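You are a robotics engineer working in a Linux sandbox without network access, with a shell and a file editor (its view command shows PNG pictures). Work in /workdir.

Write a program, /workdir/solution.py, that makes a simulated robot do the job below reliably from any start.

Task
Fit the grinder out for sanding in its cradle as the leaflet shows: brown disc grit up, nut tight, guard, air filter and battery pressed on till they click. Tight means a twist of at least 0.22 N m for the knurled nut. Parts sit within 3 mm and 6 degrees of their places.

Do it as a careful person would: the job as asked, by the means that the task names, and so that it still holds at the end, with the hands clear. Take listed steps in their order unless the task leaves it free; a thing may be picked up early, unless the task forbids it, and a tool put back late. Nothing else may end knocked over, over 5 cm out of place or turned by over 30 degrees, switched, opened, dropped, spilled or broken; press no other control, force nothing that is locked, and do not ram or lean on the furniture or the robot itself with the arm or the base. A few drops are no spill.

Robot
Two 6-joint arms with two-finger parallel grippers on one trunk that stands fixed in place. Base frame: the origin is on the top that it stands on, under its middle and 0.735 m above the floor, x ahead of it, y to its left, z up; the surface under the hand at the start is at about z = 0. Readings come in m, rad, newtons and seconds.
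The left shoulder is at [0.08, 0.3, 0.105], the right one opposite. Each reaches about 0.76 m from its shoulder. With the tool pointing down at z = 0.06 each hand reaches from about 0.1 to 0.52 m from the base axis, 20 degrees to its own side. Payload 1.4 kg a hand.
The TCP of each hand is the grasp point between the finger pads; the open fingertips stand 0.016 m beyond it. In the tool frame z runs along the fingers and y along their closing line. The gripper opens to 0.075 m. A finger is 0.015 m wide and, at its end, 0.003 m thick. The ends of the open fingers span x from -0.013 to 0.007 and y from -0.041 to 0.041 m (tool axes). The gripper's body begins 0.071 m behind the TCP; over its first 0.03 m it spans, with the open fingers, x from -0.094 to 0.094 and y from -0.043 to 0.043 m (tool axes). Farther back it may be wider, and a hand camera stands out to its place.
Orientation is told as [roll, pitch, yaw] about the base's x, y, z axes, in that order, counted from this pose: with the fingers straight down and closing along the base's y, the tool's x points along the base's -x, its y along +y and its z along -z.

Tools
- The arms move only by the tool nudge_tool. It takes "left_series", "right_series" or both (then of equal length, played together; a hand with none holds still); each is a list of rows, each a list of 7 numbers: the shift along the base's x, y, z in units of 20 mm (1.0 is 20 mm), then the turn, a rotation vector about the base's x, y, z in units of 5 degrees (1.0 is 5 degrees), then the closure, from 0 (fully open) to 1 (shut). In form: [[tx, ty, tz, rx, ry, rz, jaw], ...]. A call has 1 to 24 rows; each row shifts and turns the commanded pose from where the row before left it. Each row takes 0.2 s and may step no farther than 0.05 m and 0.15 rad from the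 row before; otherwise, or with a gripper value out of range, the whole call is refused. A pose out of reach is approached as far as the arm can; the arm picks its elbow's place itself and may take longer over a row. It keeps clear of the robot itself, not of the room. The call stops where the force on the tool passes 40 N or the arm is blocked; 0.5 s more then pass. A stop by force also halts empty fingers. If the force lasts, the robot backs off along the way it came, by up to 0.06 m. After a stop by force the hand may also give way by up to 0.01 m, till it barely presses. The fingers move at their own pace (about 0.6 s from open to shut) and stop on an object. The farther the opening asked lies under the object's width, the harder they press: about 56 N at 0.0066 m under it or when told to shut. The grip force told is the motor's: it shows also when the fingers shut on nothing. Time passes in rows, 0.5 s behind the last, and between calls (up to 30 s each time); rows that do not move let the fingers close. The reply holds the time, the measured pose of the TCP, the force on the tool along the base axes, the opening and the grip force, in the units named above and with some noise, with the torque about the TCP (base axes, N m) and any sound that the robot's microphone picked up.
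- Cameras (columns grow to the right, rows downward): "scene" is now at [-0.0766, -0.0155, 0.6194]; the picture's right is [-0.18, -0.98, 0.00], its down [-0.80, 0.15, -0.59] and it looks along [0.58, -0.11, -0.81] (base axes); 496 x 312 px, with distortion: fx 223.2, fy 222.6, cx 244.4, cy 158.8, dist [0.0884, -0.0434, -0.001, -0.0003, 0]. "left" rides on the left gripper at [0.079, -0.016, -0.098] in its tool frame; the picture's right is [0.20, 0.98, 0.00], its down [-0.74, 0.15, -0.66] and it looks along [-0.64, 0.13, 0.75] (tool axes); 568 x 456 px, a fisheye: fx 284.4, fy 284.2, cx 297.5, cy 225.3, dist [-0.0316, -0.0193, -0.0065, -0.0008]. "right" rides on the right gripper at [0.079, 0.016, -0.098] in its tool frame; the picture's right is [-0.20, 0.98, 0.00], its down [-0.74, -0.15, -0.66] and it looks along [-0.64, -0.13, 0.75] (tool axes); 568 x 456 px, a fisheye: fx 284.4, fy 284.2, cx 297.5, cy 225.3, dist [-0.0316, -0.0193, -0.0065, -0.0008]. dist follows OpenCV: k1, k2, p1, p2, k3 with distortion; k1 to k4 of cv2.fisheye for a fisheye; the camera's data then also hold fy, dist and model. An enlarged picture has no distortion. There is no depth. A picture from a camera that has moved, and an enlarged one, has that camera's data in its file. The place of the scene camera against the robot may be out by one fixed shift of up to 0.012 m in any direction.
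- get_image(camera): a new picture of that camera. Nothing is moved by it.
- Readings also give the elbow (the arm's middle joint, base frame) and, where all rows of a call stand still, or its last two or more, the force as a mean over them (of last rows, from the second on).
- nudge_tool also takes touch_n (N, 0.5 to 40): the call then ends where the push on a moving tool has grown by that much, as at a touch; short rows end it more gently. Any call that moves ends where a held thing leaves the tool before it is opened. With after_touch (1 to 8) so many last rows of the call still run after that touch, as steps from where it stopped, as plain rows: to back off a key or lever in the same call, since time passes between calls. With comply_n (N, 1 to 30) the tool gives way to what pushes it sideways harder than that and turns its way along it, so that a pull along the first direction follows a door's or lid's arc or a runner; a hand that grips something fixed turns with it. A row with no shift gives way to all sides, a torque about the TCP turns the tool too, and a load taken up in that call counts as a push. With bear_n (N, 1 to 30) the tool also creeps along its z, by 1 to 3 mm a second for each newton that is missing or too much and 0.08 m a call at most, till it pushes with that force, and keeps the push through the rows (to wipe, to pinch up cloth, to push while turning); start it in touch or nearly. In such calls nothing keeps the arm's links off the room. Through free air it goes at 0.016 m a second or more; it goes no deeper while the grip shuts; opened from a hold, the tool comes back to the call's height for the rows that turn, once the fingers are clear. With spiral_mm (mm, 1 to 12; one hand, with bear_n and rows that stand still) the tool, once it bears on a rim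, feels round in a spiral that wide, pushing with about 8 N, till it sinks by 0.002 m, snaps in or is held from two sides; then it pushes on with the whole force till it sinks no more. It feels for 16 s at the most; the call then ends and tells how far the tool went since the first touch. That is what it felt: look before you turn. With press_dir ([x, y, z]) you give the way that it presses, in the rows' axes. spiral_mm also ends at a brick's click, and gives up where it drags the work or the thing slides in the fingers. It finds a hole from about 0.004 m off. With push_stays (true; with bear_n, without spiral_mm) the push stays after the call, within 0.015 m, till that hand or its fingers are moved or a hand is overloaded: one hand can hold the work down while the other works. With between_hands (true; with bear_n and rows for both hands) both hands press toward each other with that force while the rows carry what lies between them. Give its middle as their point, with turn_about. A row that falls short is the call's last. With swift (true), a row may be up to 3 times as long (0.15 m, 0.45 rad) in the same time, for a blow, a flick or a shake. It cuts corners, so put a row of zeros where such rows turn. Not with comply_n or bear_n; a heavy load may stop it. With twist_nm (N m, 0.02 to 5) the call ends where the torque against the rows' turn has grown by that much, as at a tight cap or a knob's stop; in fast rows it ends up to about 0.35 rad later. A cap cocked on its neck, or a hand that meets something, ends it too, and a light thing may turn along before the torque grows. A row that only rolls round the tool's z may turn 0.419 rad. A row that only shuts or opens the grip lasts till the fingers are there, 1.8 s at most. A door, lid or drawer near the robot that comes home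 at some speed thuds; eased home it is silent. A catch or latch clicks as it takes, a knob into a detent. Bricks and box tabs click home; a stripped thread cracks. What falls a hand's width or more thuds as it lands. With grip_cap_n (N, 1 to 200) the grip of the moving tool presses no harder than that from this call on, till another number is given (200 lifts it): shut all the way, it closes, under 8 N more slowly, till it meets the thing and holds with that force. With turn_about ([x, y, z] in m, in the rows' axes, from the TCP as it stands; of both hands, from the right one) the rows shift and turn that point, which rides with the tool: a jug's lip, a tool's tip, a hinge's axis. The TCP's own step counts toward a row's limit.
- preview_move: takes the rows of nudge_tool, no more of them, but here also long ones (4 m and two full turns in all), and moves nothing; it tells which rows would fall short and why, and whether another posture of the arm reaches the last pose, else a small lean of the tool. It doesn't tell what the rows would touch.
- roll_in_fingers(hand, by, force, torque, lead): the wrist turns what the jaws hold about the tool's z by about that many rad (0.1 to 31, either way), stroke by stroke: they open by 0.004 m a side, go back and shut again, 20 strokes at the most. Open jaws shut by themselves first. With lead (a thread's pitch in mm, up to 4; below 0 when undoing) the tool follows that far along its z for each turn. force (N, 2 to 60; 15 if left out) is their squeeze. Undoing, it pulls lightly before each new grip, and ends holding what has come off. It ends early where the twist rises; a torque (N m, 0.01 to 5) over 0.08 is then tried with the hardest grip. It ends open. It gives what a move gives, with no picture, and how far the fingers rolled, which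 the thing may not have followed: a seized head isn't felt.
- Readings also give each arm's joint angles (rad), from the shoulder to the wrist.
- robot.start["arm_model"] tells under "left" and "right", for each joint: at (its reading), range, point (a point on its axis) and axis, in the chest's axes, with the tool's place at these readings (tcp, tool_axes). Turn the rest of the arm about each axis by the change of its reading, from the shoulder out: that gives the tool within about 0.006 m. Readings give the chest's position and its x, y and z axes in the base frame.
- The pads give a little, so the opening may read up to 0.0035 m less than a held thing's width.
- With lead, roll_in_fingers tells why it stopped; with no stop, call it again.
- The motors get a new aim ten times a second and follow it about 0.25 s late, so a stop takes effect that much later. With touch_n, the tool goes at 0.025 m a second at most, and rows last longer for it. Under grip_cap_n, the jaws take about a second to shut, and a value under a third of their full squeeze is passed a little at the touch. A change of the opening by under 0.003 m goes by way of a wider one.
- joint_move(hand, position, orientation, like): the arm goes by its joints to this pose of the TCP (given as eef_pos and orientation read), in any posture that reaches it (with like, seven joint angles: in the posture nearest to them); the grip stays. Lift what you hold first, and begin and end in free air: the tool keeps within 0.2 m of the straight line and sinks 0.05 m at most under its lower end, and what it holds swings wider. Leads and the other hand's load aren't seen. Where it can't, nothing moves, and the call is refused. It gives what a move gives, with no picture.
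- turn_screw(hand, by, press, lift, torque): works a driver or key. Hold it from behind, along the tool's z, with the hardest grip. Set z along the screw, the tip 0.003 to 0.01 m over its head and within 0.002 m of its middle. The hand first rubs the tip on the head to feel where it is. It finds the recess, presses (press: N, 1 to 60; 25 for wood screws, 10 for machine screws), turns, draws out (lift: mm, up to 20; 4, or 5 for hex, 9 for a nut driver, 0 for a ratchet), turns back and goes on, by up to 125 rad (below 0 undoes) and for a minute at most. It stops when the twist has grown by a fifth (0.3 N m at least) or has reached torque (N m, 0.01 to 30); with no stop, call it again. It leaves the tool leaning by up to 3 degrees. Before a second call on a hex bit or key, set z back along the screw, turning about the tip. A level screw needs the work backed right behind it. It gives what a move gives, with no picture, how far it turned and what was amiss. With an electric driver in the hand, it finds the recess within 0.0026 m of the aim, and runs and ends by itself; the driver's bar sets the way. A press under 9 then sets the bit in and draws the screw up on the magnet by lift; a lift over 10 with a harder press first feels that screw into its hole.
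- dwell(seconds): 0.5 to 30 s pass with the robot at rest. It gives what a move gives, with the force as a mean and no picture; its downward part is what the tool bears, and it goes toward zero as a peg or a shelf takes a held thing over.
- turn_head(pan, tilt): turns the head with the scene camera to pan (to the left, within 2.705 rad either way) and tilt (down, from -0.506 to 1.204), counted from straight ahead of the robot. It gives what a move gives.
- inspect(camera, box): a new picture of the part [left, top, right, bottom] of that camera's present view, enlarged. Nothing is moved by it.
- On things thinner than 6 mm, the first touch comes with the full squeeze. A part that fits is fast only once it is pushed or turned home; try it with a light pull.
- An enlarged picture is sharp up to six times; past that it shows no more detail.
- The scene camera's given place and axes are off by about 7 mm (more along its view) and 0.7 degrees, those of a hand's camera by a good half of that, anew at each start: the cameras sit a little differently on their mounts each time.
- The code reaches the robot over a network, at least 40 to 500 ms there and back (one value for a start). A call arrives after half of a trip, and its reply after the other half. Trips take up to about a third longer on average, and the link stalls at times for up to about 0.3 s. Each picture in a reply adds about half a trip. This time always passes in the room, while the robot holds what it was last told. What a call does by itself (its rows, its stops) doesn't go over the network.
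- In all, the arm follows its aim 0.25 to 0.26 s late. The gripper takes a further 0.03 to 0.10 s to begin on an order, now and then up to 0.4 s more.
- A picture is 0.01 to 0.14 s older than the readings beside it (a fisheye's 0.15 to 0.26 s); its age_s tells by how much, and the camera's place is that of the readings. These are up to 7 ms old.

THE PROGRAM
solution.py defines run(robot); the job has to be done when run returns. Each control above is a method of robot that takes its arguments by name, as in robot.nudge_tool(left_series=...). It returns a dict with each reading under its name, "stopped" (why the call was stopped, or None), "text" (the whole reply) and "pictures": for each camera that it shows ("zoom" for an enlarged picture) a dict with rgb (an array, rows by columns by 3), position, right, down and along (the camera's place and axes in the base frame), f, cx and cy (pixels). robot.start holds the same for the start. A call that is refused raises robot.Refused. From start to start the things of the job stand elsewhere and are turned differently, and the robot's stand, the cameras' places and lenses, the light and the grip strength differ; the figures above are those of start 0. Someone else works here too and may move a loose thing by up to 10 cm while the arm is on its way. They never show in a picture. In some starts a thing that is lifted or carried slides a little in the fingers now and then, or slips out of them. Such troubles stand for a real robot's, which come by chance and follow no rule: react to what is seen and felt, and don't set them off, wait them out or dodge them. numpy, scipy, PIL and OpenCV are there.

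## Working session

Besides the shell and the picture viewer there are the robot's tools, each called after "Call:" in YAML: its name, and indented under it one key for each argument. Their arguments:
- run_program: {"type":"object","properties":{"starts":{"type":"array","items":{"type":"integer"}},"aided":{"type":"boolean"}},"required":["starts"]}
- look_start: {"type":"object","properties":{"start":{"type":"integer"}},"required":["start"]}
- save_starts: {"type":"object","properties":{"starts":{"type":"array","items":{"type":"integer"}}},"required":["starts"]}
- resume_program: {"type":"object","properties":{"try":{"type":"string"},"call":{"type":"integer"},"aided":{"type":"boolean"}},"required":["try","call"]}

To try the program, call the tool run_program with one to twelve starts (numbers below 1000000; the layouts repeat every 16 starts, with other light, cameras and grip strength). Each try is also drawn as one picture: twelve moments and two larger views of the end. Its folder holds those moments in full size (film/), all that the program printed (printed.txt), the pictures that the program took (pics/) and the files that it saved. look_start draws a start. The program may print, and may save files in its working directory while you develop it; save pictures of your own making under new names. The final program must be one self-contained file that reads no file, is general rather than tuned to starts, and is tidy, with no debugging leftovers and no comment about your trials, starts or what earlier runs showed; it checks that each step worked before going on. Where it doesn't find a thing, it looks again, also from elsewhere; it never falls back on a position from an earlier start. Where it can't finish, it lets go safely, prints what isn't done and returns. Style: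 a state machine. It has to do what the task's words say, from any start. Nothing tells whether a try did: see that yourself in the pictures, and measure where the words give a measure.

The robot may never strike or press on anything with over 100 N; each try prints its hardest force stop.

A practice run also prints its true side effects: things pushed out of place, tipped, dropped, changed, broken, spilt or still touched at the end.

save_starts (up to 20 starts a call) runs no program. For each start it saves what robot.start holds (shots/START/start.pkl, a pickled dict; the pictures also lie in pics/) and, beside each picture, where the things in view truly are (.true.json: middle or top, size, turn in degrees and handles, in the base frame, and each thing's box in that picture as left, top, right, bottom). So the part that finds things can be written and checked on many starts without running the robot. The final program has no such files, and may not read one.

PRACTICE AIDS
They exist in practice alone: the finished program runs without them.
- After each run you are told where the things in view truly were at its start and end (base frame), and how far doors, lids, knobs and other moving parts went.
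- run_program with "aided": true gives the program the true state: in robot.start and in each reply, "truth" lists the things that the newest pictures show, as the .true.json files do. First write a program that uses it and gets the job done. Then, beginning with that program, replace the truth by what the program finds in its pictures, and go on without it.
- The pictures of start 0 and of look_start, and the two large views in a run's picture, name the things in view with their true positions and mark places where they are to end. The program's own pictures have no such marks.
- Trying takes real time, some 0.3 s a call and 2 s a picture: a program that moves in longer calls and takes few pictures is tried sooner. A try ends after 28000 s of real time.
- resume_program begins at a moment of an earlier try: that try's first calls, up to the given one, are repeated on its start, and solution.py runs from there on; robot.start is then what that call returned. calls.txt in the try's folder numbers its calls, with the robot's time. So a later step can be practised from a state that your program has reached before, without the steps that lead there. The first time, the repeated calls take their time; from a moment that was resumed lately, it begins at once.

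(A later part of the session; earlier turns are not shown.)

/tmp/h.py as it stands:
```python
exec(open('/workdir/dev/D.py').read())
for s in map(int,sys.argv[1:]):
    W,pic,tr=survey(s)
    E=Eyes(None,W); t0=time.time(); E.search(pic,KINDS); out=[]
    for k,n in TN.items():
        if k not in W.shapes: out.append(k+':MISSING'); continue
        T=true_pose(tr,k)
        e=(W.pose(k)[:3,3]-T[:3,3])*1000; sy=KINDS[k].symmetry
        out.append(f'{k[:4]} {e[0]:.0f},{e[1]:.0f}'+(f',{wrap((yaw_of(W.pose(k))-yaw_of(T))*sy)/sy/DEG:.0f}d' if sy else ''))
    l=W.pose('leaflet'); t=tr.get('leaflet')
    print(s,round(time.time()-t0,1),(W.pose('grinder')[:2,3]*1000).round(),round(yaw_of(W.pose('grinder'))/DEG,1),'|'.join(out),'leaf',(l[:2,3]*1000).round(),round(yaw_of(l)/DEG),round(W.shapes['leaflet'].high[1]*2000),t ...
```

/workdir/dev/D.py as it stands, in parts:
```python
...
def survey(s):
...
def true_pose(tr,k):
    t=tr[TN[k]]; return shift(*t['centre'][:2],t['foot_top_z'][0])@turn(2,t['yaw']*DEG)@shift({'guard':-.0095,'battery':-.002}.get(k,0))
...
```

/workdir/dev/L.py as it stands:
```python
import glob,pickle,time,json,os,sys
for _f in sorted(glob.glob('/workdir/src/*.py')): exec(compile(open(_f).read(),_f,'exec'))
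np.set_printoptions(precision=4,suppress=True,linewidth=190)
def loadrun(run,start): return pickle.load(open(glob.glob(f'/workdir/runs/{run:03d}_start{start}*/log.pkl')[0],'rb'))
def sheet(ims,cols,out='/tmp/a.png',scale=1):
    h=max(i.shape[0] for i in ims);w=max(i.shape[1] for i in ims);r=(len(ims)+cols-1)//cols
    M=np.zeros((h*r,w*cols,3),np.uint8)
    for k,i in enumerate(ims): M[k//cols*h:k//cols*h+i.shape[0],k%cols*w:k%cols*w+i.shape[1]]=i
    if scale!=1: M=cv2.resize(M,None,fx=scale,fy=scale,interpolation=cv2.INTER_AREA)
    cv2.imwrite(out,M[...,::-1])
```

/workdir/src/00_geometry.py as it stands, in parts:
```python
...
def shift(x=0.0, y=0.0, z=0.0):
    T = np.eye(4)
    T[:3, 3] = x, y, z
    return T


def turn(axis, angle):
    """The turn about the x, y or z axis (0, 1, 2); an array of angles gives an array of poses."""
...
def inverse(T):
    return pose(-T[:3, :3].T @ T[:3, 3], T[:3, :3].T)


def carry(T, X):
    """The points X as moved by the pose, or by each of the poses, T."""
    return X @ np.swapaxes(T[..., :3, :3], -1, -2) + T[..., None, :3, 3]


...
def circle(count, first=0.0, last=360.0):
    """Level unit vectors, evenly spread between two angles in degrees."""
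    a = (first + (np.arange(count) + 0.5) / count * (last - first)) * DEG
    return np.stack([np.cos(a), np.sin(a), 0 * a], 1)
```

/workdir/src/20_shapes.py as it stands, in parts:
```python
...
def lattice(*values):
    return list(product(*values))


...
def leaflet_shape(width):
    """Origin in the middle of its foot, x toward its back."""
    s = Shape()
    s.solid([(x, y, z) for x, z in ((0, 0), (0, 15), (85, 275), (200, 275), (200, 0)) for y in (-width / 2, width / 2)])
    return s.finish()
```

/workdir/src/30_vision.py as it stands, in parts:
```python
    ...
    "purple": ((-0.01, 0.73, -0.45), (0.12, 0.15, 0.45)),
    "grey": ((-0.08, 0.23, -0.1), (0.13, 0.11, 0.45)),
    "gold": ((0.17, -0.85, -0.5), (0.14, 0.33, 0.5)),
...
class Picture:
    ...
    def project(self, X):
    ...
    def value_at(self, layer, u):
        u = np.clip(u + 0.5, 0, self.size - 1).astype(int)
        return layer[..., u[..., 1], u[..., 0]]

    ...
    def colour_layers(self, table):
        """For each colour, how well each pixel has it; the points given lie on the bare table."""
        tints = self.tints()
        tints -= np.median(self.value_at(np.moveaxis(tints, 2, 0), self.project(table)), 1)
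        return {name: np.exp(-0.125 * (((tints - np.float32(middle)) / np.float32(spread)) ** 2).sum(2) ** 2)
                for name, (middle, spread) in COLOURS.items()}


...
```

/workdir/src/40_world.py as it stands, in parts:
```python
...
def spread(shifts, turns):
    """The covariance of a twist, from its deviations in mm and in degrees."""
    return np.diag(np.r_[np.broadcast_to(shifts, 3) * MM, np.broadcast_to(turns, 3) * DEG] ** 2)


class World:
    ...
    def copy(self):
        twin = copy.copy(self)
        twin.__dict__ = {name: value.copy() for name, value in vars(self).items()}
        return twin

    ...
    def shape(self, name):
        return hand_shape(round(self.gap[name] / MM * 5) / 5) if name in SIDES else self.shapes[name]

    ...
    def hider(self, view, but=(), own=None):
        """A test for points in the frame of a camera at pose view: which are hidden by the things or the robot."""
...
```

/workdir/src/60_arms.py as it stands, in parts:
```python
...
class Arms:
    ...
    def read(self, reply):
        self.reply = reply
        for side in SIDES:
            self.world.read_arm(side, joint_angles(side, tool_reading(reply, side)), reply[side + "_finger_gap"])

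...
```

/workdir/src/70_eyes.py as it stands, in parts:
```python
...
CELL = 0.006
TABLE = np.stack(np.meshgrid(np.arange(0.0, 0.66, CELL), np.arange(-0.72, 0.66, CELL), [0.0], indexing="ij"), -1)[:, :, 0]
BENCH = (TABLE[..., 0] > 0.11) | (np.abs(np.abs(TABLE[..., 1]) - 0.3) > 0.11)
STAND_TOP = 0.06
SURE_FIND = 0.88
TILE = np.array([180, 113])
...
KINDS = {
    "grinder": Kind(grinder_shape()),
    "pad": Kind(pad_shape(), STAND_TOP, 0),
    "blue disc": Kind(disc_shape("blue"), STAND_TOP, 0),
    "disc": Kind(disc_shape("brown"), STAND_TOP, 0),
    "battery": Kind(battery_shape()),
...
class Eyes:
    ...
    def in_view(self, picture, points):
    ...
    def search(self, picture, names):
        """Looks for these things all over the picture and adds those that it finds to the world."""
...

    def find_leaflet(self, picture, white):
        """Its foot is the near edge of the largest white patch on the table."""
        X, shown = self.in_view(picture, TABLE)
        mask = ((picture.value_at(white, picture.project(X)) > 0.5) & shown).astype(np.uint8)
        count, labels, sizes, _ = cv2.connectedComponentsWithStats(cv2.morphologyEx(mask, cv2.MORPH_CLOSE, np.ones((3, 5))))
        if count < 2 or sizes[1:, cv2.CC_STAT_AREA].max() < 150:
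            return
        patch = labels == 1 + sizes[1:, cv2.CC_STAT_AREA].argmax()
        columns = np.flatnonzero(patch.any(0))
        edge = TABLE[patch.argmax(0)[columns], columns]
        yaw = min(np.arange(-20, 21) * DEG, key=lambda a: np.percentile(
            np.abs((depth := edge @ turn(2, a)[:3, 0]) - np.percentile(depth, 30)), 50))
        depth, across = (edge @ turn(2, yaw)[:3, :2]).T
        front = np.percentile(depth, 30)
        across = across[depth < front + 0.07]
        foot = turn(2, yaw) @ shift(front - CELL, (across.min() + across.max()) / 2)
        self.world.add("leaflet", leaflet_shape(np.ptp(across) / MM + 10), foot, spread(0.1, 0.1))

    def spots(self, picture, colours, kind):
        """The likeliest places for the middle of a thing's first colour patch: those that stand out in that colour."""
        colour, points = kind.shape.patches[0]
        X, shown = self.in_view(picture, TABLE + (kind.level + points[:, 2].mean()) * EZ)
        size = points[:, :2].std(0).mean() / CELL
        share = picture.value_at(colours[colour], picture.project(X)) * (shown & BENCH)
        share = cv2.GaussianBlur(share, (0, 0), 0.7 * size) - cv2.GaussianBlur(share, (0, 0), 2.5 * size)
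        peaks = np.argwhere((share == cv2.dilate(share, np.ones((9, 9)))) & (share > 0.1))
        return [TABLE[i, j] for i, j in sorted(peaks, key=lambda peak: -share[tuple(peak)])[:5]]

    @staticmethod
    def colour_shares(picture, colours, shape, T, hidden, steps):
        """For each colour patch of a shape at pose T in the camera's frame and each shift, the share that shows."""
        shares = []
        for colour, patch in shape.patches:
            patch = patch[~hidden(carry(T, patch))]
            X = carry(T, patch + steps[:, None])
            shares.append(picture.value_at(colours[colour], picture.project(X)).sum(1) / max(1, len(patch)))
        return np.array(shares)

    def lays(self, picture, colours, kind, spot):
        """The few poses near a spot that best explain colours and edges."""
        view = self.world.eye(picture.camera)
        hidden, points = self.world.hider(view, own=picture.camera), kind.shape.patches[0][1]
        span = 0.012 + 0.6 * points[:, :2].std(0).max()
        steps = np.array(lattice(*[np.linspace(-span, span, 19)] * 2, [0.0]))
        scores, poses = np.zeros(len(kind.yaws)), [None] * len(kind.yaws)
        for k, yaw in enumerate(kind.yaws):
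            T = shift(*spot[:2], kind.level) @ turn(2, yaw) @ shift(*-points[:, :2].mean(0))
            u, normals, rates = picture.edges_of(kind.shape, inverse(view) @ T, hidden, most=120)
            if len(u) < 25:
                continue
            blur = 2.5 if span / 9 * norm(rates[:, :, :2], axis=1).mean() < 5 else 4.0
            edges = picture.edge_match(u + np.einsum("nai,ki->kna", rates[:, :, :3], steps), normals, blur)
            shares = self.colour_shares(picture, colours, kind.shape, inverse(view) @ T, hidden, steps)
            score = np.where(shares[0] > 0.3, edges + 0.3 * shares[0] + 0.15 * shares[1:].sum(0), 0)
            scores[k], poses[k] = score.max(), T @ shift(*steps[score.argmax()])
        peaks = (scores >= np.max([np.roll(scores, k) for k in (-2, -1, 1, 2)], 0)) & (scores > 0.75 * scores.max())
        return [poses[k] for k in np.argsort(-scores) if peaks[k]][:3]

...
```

View /tmp/a.png

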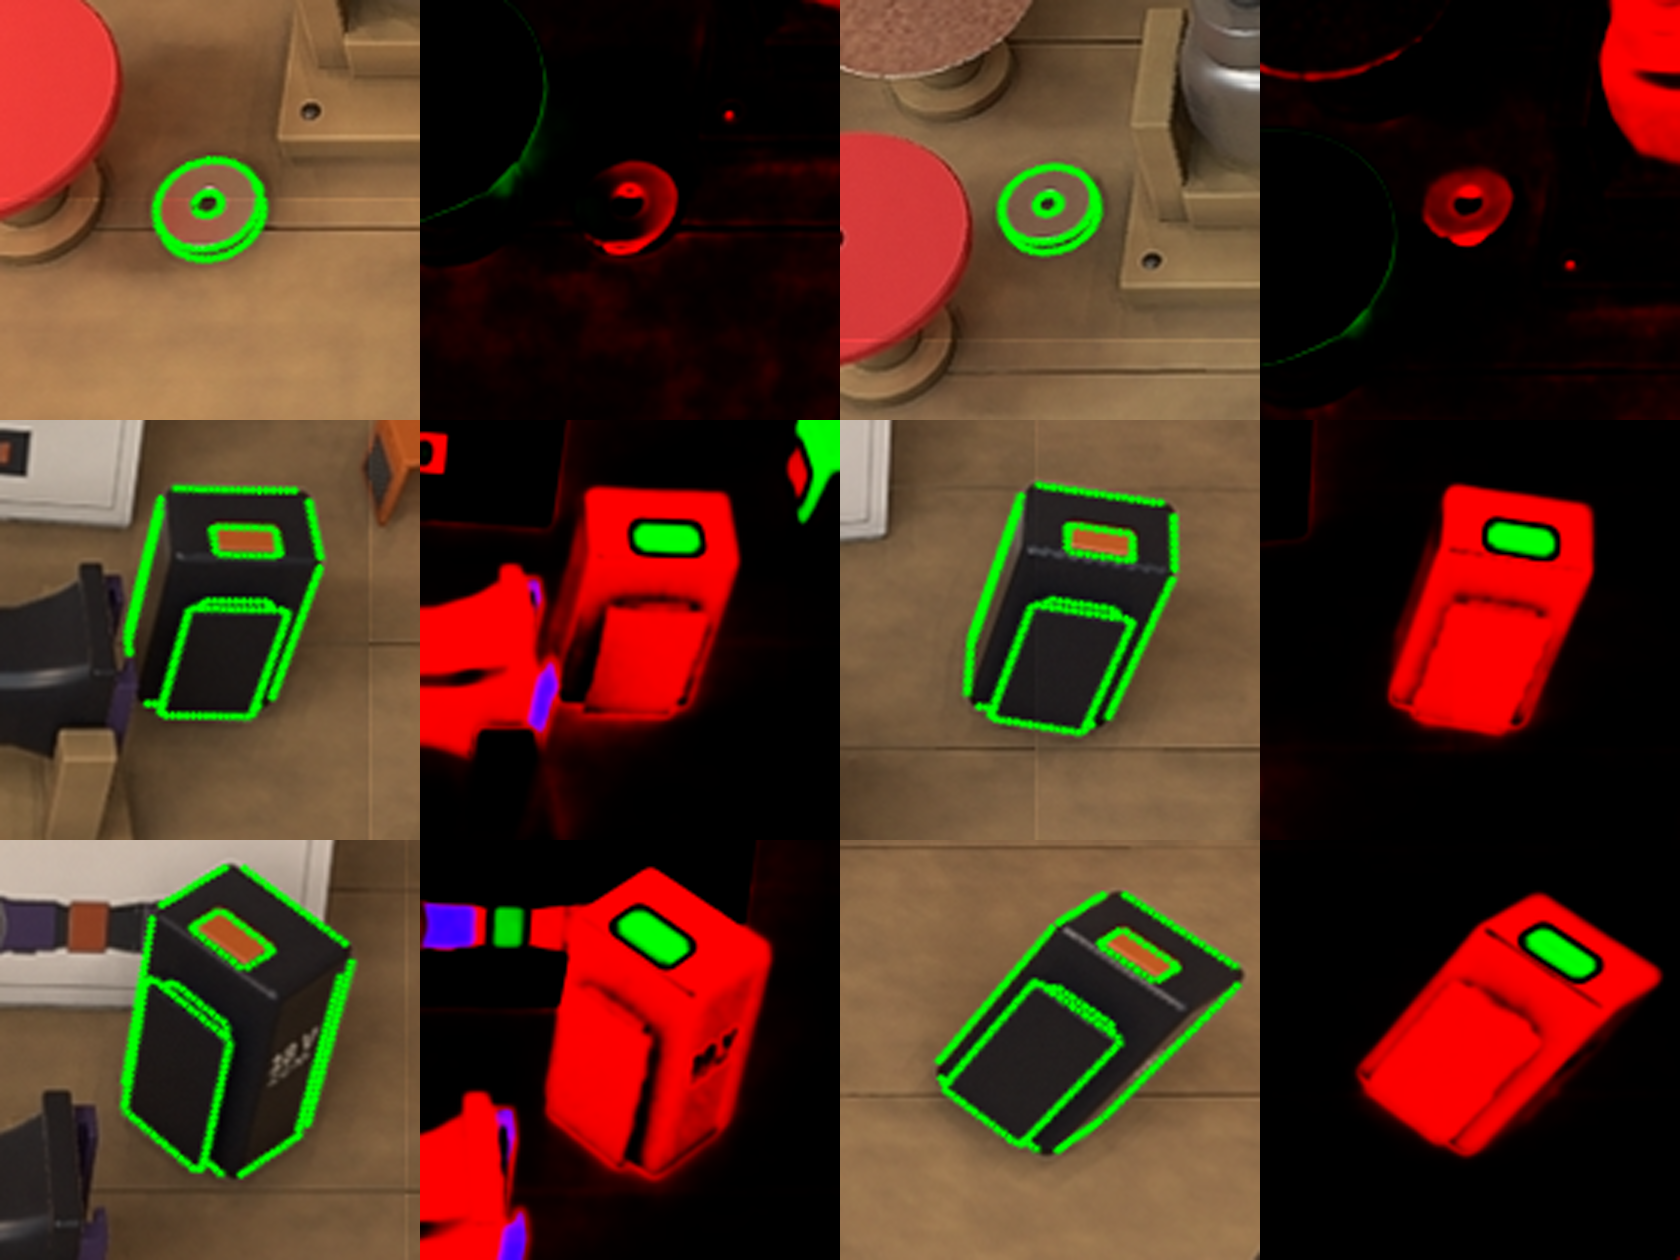

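```bash
cd /workdir; cat > /tmp/b.py <<'E'
exec(open('/workdir/dev/D.py').read())
ims=[]
for s in (16,18,20,22,26,29):
    W,pic,tr=survey(s); E=Eyes(None,W)
    X,shown=E.in_view(pic,TABLE[::3,::3]); col=pic.colour_layers(X[shown])
    t=tr['leaflet']; print(t)
    u=pic.project(carry(inverse(W.eye('scene')),np.array([[t['centre'][0]-.096,t['centre'][1],0]])))[0].astype(int)
    im=pic.rgb.copy(); cv2.circle(im,tuple(u),3,(0,255,0),-1)
    ims+=[im[:200,u[0]-250:u[0]+250],np.dstack([col['white']*255,col['grey']*255,col['dark']*255]).astype(np.uint8)[:200,u[0]-250:u[0]+250]]
sheet(ims,2,scale=1.3)
E
python3 /tmp/b.py
```

```text
{'name': 'leaflet', 'centre': [0.66, -0.058, 0.133], 'size': [0.42, 0.193, 0.265], 'yaw': -89.0, 'tilt': 0, 'foot_top_z': [0.0, 0.265]}
{'name': 'leaflet', 'centre': [0.636, 0.059, 0.133], 'size': [0.42, 0.193, 0.265], 'yaw': -85.0, 'tilt': 0, 'foot_top_z': [0.0, 0.265]}
{'name': 'leaflet', 'centre': [0.625, 0.035, 0.133], 'size': [0.42, 0.193, 0.265], 'yaw': -95.0, 'tilt': 0, 'foot_top_z': [0.0, 0.265]}
{'name': 'leaflet', 'centre': [0.639, 0.017, 0.133], 'size': [0.42, 0.193, 0.265], 'yaw': -83.0, 'tilt': 0, 'foot_top_z': [0.0, 0.265]}
{'name': 'leaflet', 'centre': [0.643, 0.0, 0.133], 'size': [0.42, 0.193, 0.265], 'yaw': -89.0, 'tilt': 0, 'foot_top_z': [0.0, 0.265]}
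{'name': 'leaflet', 'centre': [0.646, 0.069, 0.133], 'size': [0.42, 0.193, 0.265], 'yaw': -85.0, 'tilt': 0, 'foot_top_z': [0.0, 0.265]}
```

View /tmp/a.png

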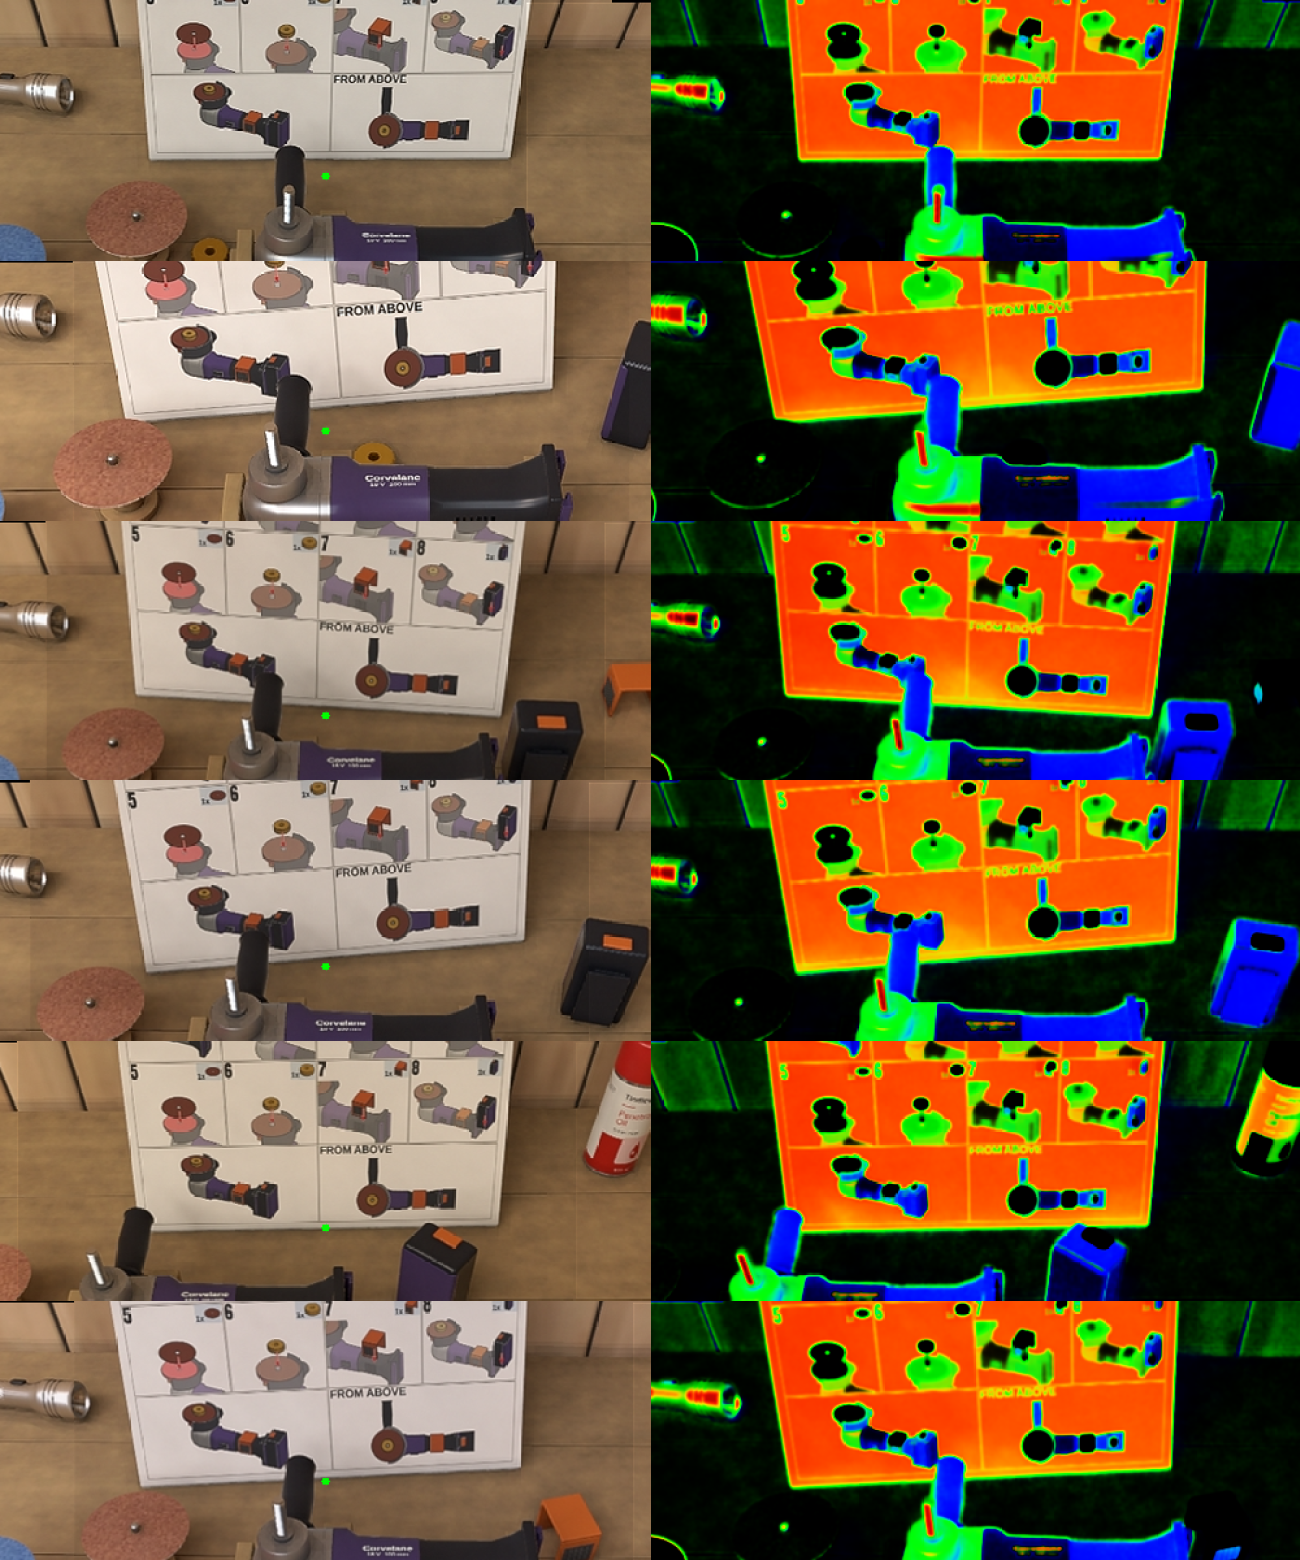

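```bash
cd /workdir; python3 - <<'E'
s=open('src/70_eyes.py').read()
a=s.index('    def find_leaflet(self'); b=s.index('    @staticmethod\n    def colour_shares')
new='''    def find_leaflet(self, picture, white):
        """Its foot is the near edge of the large white patches at the back of the table."""
        X, shown = self.in_view(picture, TABLE)
        mask = (picture.value_at(white, picture.project(X)) > 0.5) & shown & (TABLE[..., 0] > 0.4)
        _, labels, sizes, _ = cv2.connectedComponentsWithStats(mask.astype(np.uint8))
        mask &= sizes[labels, cv2.CC_STAT_AREA] > 80
        columns = np.flatnonzero(mask.any(0))
        if len(columns) < 30:
            return
        edge = TABLE[mask.argmax(0)[columns], columns]
        yaw = min(np.arange(-20, 21) * DEG, key=lambda a: np.median(
            np.abs((depth := edge @ turn(2, a)[:3, 0]) - np.percentile(depth, 30))))
        depth, across = (edge @ turn(2, yaw)[:3, :2]).T
        front = np.percentile(depth, 30)
        across = across[np.abs(depth - front) < 0.03]
        foot = turn(2, yaw) @ shift(front - CELL, (across.min() + across.max()) / 2)
        self.world.add("leaflet", leaflet_shape(np.ptp(across) / MM + 15), foot, spread(0.1, 0.1))

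    def spots(self, picture, colours, kind):
        """The places at which the thing's colour patches, at its best yaw, stand out most."""
        shares = np.ones((len(kind.yaws), *TABLE.shape[:2]), np.float32)
        for colour, points in kind.shape.patches:
            share, heights = np.zeros_like(shares), (points[:, 2] / 0.015).round()
            for points_there in (points[heights == height] for height in set(heights)):
                X, shown = self.in_view(picture, TABLE + (kind.level + points_there[:, 2].mean()) * EZ)
                layer = picture.value_at(colours[colour], picture.project(X)) * (shown & BENCH)
                layer = np.pad(cv2.GaussianBlur(layer, (0, 0), 0.7), 40)
                for k, yaw in enumerate(kind.yaws):
                    for i, j in 40 + (carry(turn(2, yaw), points_there)[:, :2] / CELL).round().astype(int):
                        share[k] += layer[i:i + len(TABLE), j:j + TABLE.shape[1]] / len(points)
            shares *= (share + 0.05) ** (1 / len(kind.shape.patches))
        share = shares.max(0)
        share -= cv2.GaussianBlur(share, (0, 0), 1.2 * min(kind.shape.reach, 0.06) / CELL)
        peaks = np.argwhere((share == cv2.dilate(share, np.ones((7, 7)))) & (share > 0.1))
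        return [TABLE[i, j] for i, j in sorted(peaks, key=lambda peak: -share[tuple(peak)])[:4 if kind.symmetry else 15]]

'''
s=s[:a]+new+s[b:]
s=s.replace('''        hidden, points = self.world.hider(view, own=picture.camera), kind.shape.patches[0][1]
        span = 0.012 + 0.6 * points[:, :2].std(0).max()
        steps = np.array(lattice(*[np.linspace(-span, span, 19)] * 2, [0.0]))
''','''        hidden = self.world.hider(view, own=picture.camera)
        steps = np.array(lattice(*[np.linspace(-0.014, 0.014, 15)] * 2, [0.0]))
''').replace(" @ turn(2, yaw) @ shift(*-points[:, :2].mean(0))"," @ turn(2, yaw)").replace("span / 9 * norm","0.002 * norm")
open('src/70_eyes.py','w').write(s)
s=open('src/30_vision.py').read()
s=s.replace('"grey": ((-0.08, 0.23, -0.1), (0.13, 0.11, 0.45))','"grey": ((0.0, 0.21, -0.1), (0.22, 0.12, 0.45))')
open('src/30_vision.py','w').write(s)
E
export OMP_NUM_THREADS=1; python3 /tmp/h.py 16 17 18 19 20 21 22 23 > /tmp/o1 & python3 /tmp/h.py 24 25 26 27 28 29 30 31 > /tmp/o2; wait; cat /tmp/o1 /tmp/o2
```

```text
16 9.9 [359.  -8.] -90.3 guar -4,-2,-1d|flan -1,3|nut -0,1|pad 0,3|disc 0,2|blue 2,2|filt -2,2,-1d|batt -2,1,-1d leaf [594. -66.] 0 459 (564, -0.058, 1.0)
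17 6.7 [356.  90.] -89.9 guar -2,-2,-0d|flan -5,0|nut -4,-2|pad -4,0|disc -5,-0|blue -4,0|filt -4,-1,0d|batt -3,-1,-0d leaf [549.  77.] -3 466 (535, 0.068, -4.0)
18 5.0 [359.  86.] -89.4 guar 2,-5,0d|flan 0,-5|nut -1,-4|pad -3,-5|disc -3,-3|blue -4,-4|filt -0,-5,1d|batt 4,-3,1d leaf [573.  45.] 6 462 (540, 0.059, 5.0)
19 8.3 [359.  90.] -89.9 guar -1,-3,0d|flan -287,-296|nut:MISSING|pad -1,1|disc -2,1|blue -1,1|filt -1,0,0d|batt 2,-3,0d leaf [582. 105.] 0 453 (570, 0.095, -1.0)
20 6.1 [363.  91.] -89.6 guar 2,-1,0d|flan 3,1|nut 5,-1|pad 2,1|disc 1,2|blue 2,1|filt 6,-1,0d|batt 6,0,2d leaf [544.  50.] -5 448 (529, 0.035, -5.0)
21 6.5 [366.  82.] -90.2 guar 4,-12,0d|flan 5,-7|nut 5,-7|pad 7,-6|disc 6,-7|blue 8,-7|filt 7,-6,-1d|batt 6,-8,0d leaf [561. -26.] -3 453 (535, -0.026, -1.0)
22 7.5 [353.  87.] -90.2 guar -11,-5,-0d|flan -8,-2|nut -8,-4|pad -6,-2|disc -7,-3|blue -6,-2|filt -6,-2,0d|batt -7,-4,1d leaf [557.   3.] 7 461 (543, 0.017, 7.0)
23 5.3 [363.  97.] -89.3 guar 7,1,1d|flan 1,7|nut 4,7|pad 2,7|disc 1,8|blue 1,7|filt 5,5,-0d|batt 7,4,-0d leaf [558.   9.] 0 453 (551, -0.002, 0.0)
24 9.3 [367.  82.] -89.7 guar 10,-9,0d|flan 6,-8|nut:MISSING|pad 6,-7|disc 6,-7|blue 6,-7|filt 9,-9,-0d|batt 9,-9,1d leaf [570. -21.] 0 441 (565, -0.019, 1.0)
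25 8.1 [365.  93.] -89.6 guar 5,1,0d|flan -82,287|nut 7,2|pad 4,3|disc 4,4|blue 4,4|filt 7,2,0d|batt 6,3,-0d leaf [581. -24.] -2 459 (550, -0.03, -3.0)
26 4.9 [354. 200.] -89.6 guar -3,9,1d|flan -6,9|nut:MISSING|pad -6,10|disc -7,10|blue -6,11|filt -4,9,0d|batt -5,10,-1d leaf [546.   3.] 0 441 (547, 0.0, 1.0)
27 5.7 [360. 140.] -89.8 guar 0,-4,-0d|flan -0,-1|nut -0,-0|pad -0,0|disc -1,-0|blue -0,0|filt 1,-2,-0d|batt 1,-2,-2d leaf [555.  57.] -1 381 (539, 0.014, -2.0)
28 7.0 [363.  99.] -90.0 guar 4,6,0d|flan 2,9|nut 3,8|pad 3,9|disc 2,9|blue 3,10|filt 2,7,0d|batt 2,7,-0d leaf [570.  -6.] 0 375 (562, -0.048, 1.0)
29 5.9 [354.  81.] -89.9 guar -6,-8,-0d|flan -7,-9|nut -6,-11|pad -6,-8|disc -7,-8|blue -6,-8|filt -6,-10,-1d|batt -4,-9,0d leaf [555.  62.] 4 454 (550, 0.069, 5.0)
30 7.8 [ 363. -113.] -89.7 guard:MISSING|flan -1,3|nut 8,0|pad 1,3|disc -0,5|blue -1,4|filt 4,1,1d|batt 9,3,2d leaf [ 556. -218.] -2 452 None
31 6.2 [ 363. -120.] -90.2 guard:MISSING|flan 2,-6|nut 5,-9|pad 2,-6|disc 1,-5|blue 1,-5|filt 4,-9,0d|batt 8,-9,2d leaf [ 559. -283.] -6 452 (542, -0.282, -6.0)
```

```bash
cd /workdir; python3 - <<'E'
s=open('src/70_eyes.py').read()
s=s.replace('''        self.world.add("leaflet", leaflet_shape(np.ptp(across) / MM + 15), foot, spread(0.1, 0.1))''','''        width = LEAFLET_WIDTH + abs(LEAFLET_WIDTH - np.ptp(across))
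        self.world.add("leaflet", leaflet_shape(width / MM + 15), foot, spread(0.1, 0.1))''').replace("SURE_FIND = 0.88","LEAFLET_WIDTH = 0.44\nSURE_FIND = 0.88")
open('src/70_eyes.py','w').write(s)
E
cat > /tmp/b.py <<'E'
exec(open('/workdir/dev/D.py').read())
r0=Eyes.rate
def rate(self,p,c,name,T):
    r=r0(self,p,c,name,T)
    if r and name!='grinder': out.append(f"{name[:4]}{'' if norm((T-true_pose(tr,name))[:2,3])<0.02 else '!'} {r:.2f}")
    return r
Eyes.rate=rate; SURE_FIND=9
for s in map(int,sys.argv[1:]):
    W,pic,tr=survey(s); out=[]
    Eyes(None,W).search(pic,KINDS); print(s,*out)
E
export OMP_NUM_THREADS=1; python3 /tmp/b.py 16 17 18 19 20 21 22 23 > /tmp/o1 & python3 /tmp/b.py 24 25 26 27 28 29 30 31 > /tmp/o2; wait; cat /tmp/o1 /tmp/o2
```

```text
16 pad 1.16 blue 1.16 disc 1.13 batt 1.10 guar 1.07 guar 0.90 filt 1.12 nut 1.07 flan 1.09
17 pad 1.16 blue 1.16 disc 1.14 batt 1.09 guar 1.11 filt 1.07 nut 1.08 flan 1.02
18 pad 1.16 blue 1.16 disc 1.12 batt 1.10 guar 1.12 filt 1.10 nut 1.07 flan 1.10 flan! 0.79
19 pad 1.15 blue 1.16 disc 1.13 batt 1.06 batt 0.78 guar 1.12 filt 1.07 flan! 0.71
20 pad 1.15 blue 1.16 disc 1.14 batt 1.04 batt 0.69 guar 1.12 guar! 1.12 filt 1.06 nut 1.08 flan 1.07
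21 pad 1.16 blue 1.16 disc 1.14 batt 1.07 guar 1.10 filt 1.10 nut 1.05 flan 1.11 flan! 0.71
22 pad 1.16 blue 1.16 disc 1.14 batt 1.06 guar 1.13 filt 1.09 nut 1.07 flan 0.99 flan! 0.69
23 pad 1.16 blue 1.16 disc 1.14 batt 1.10 guar 1.07 filt 1.11 nut 1.07 flan 1.04
24 pad 1.15 blue 1.16 disc 1.13 batt 1.05 guar 1.10 filt 1.14 flan 1.09
25 pad 1.16 blue 1.16 disc 1.14 batt 1.05 guar 1.10 filt 1.10 nut 1.05 flan! 0.71
26 pad 1.15 blue 1.16 disc 1.13 batt 1.07 guar 1.10 filt 1.09 flan 1.09 flan! 0.71
27 pad 1.15 blue 1.16 disc 1.13 batt 1.02 guar 1.10 filt 1.10 nut 1.05 flan 1.05 flan! 0.76
28 pad 1.16 blue 1.16 disc 1.14 batt 1.08 guar 1.05 filt 1.10 nut 1.06 flan 1.06
29 pad 1.16 blue 1.16 disc 1.08 batt 1.05 guar 1.12 filt 1.07 nut 1.08 flan 1.08
30 pad 1.15 blue 1.16 disc 1.12 batt 1.11 filt 1.05 nut 1.10 flan 1.00
31 pad 1.15 blue 1.16 disc 1.12 batt 0.93 batt 0.78 batt 0.79 filt 0.97 filt 0.86 nut 1.10 flan 1.11
```

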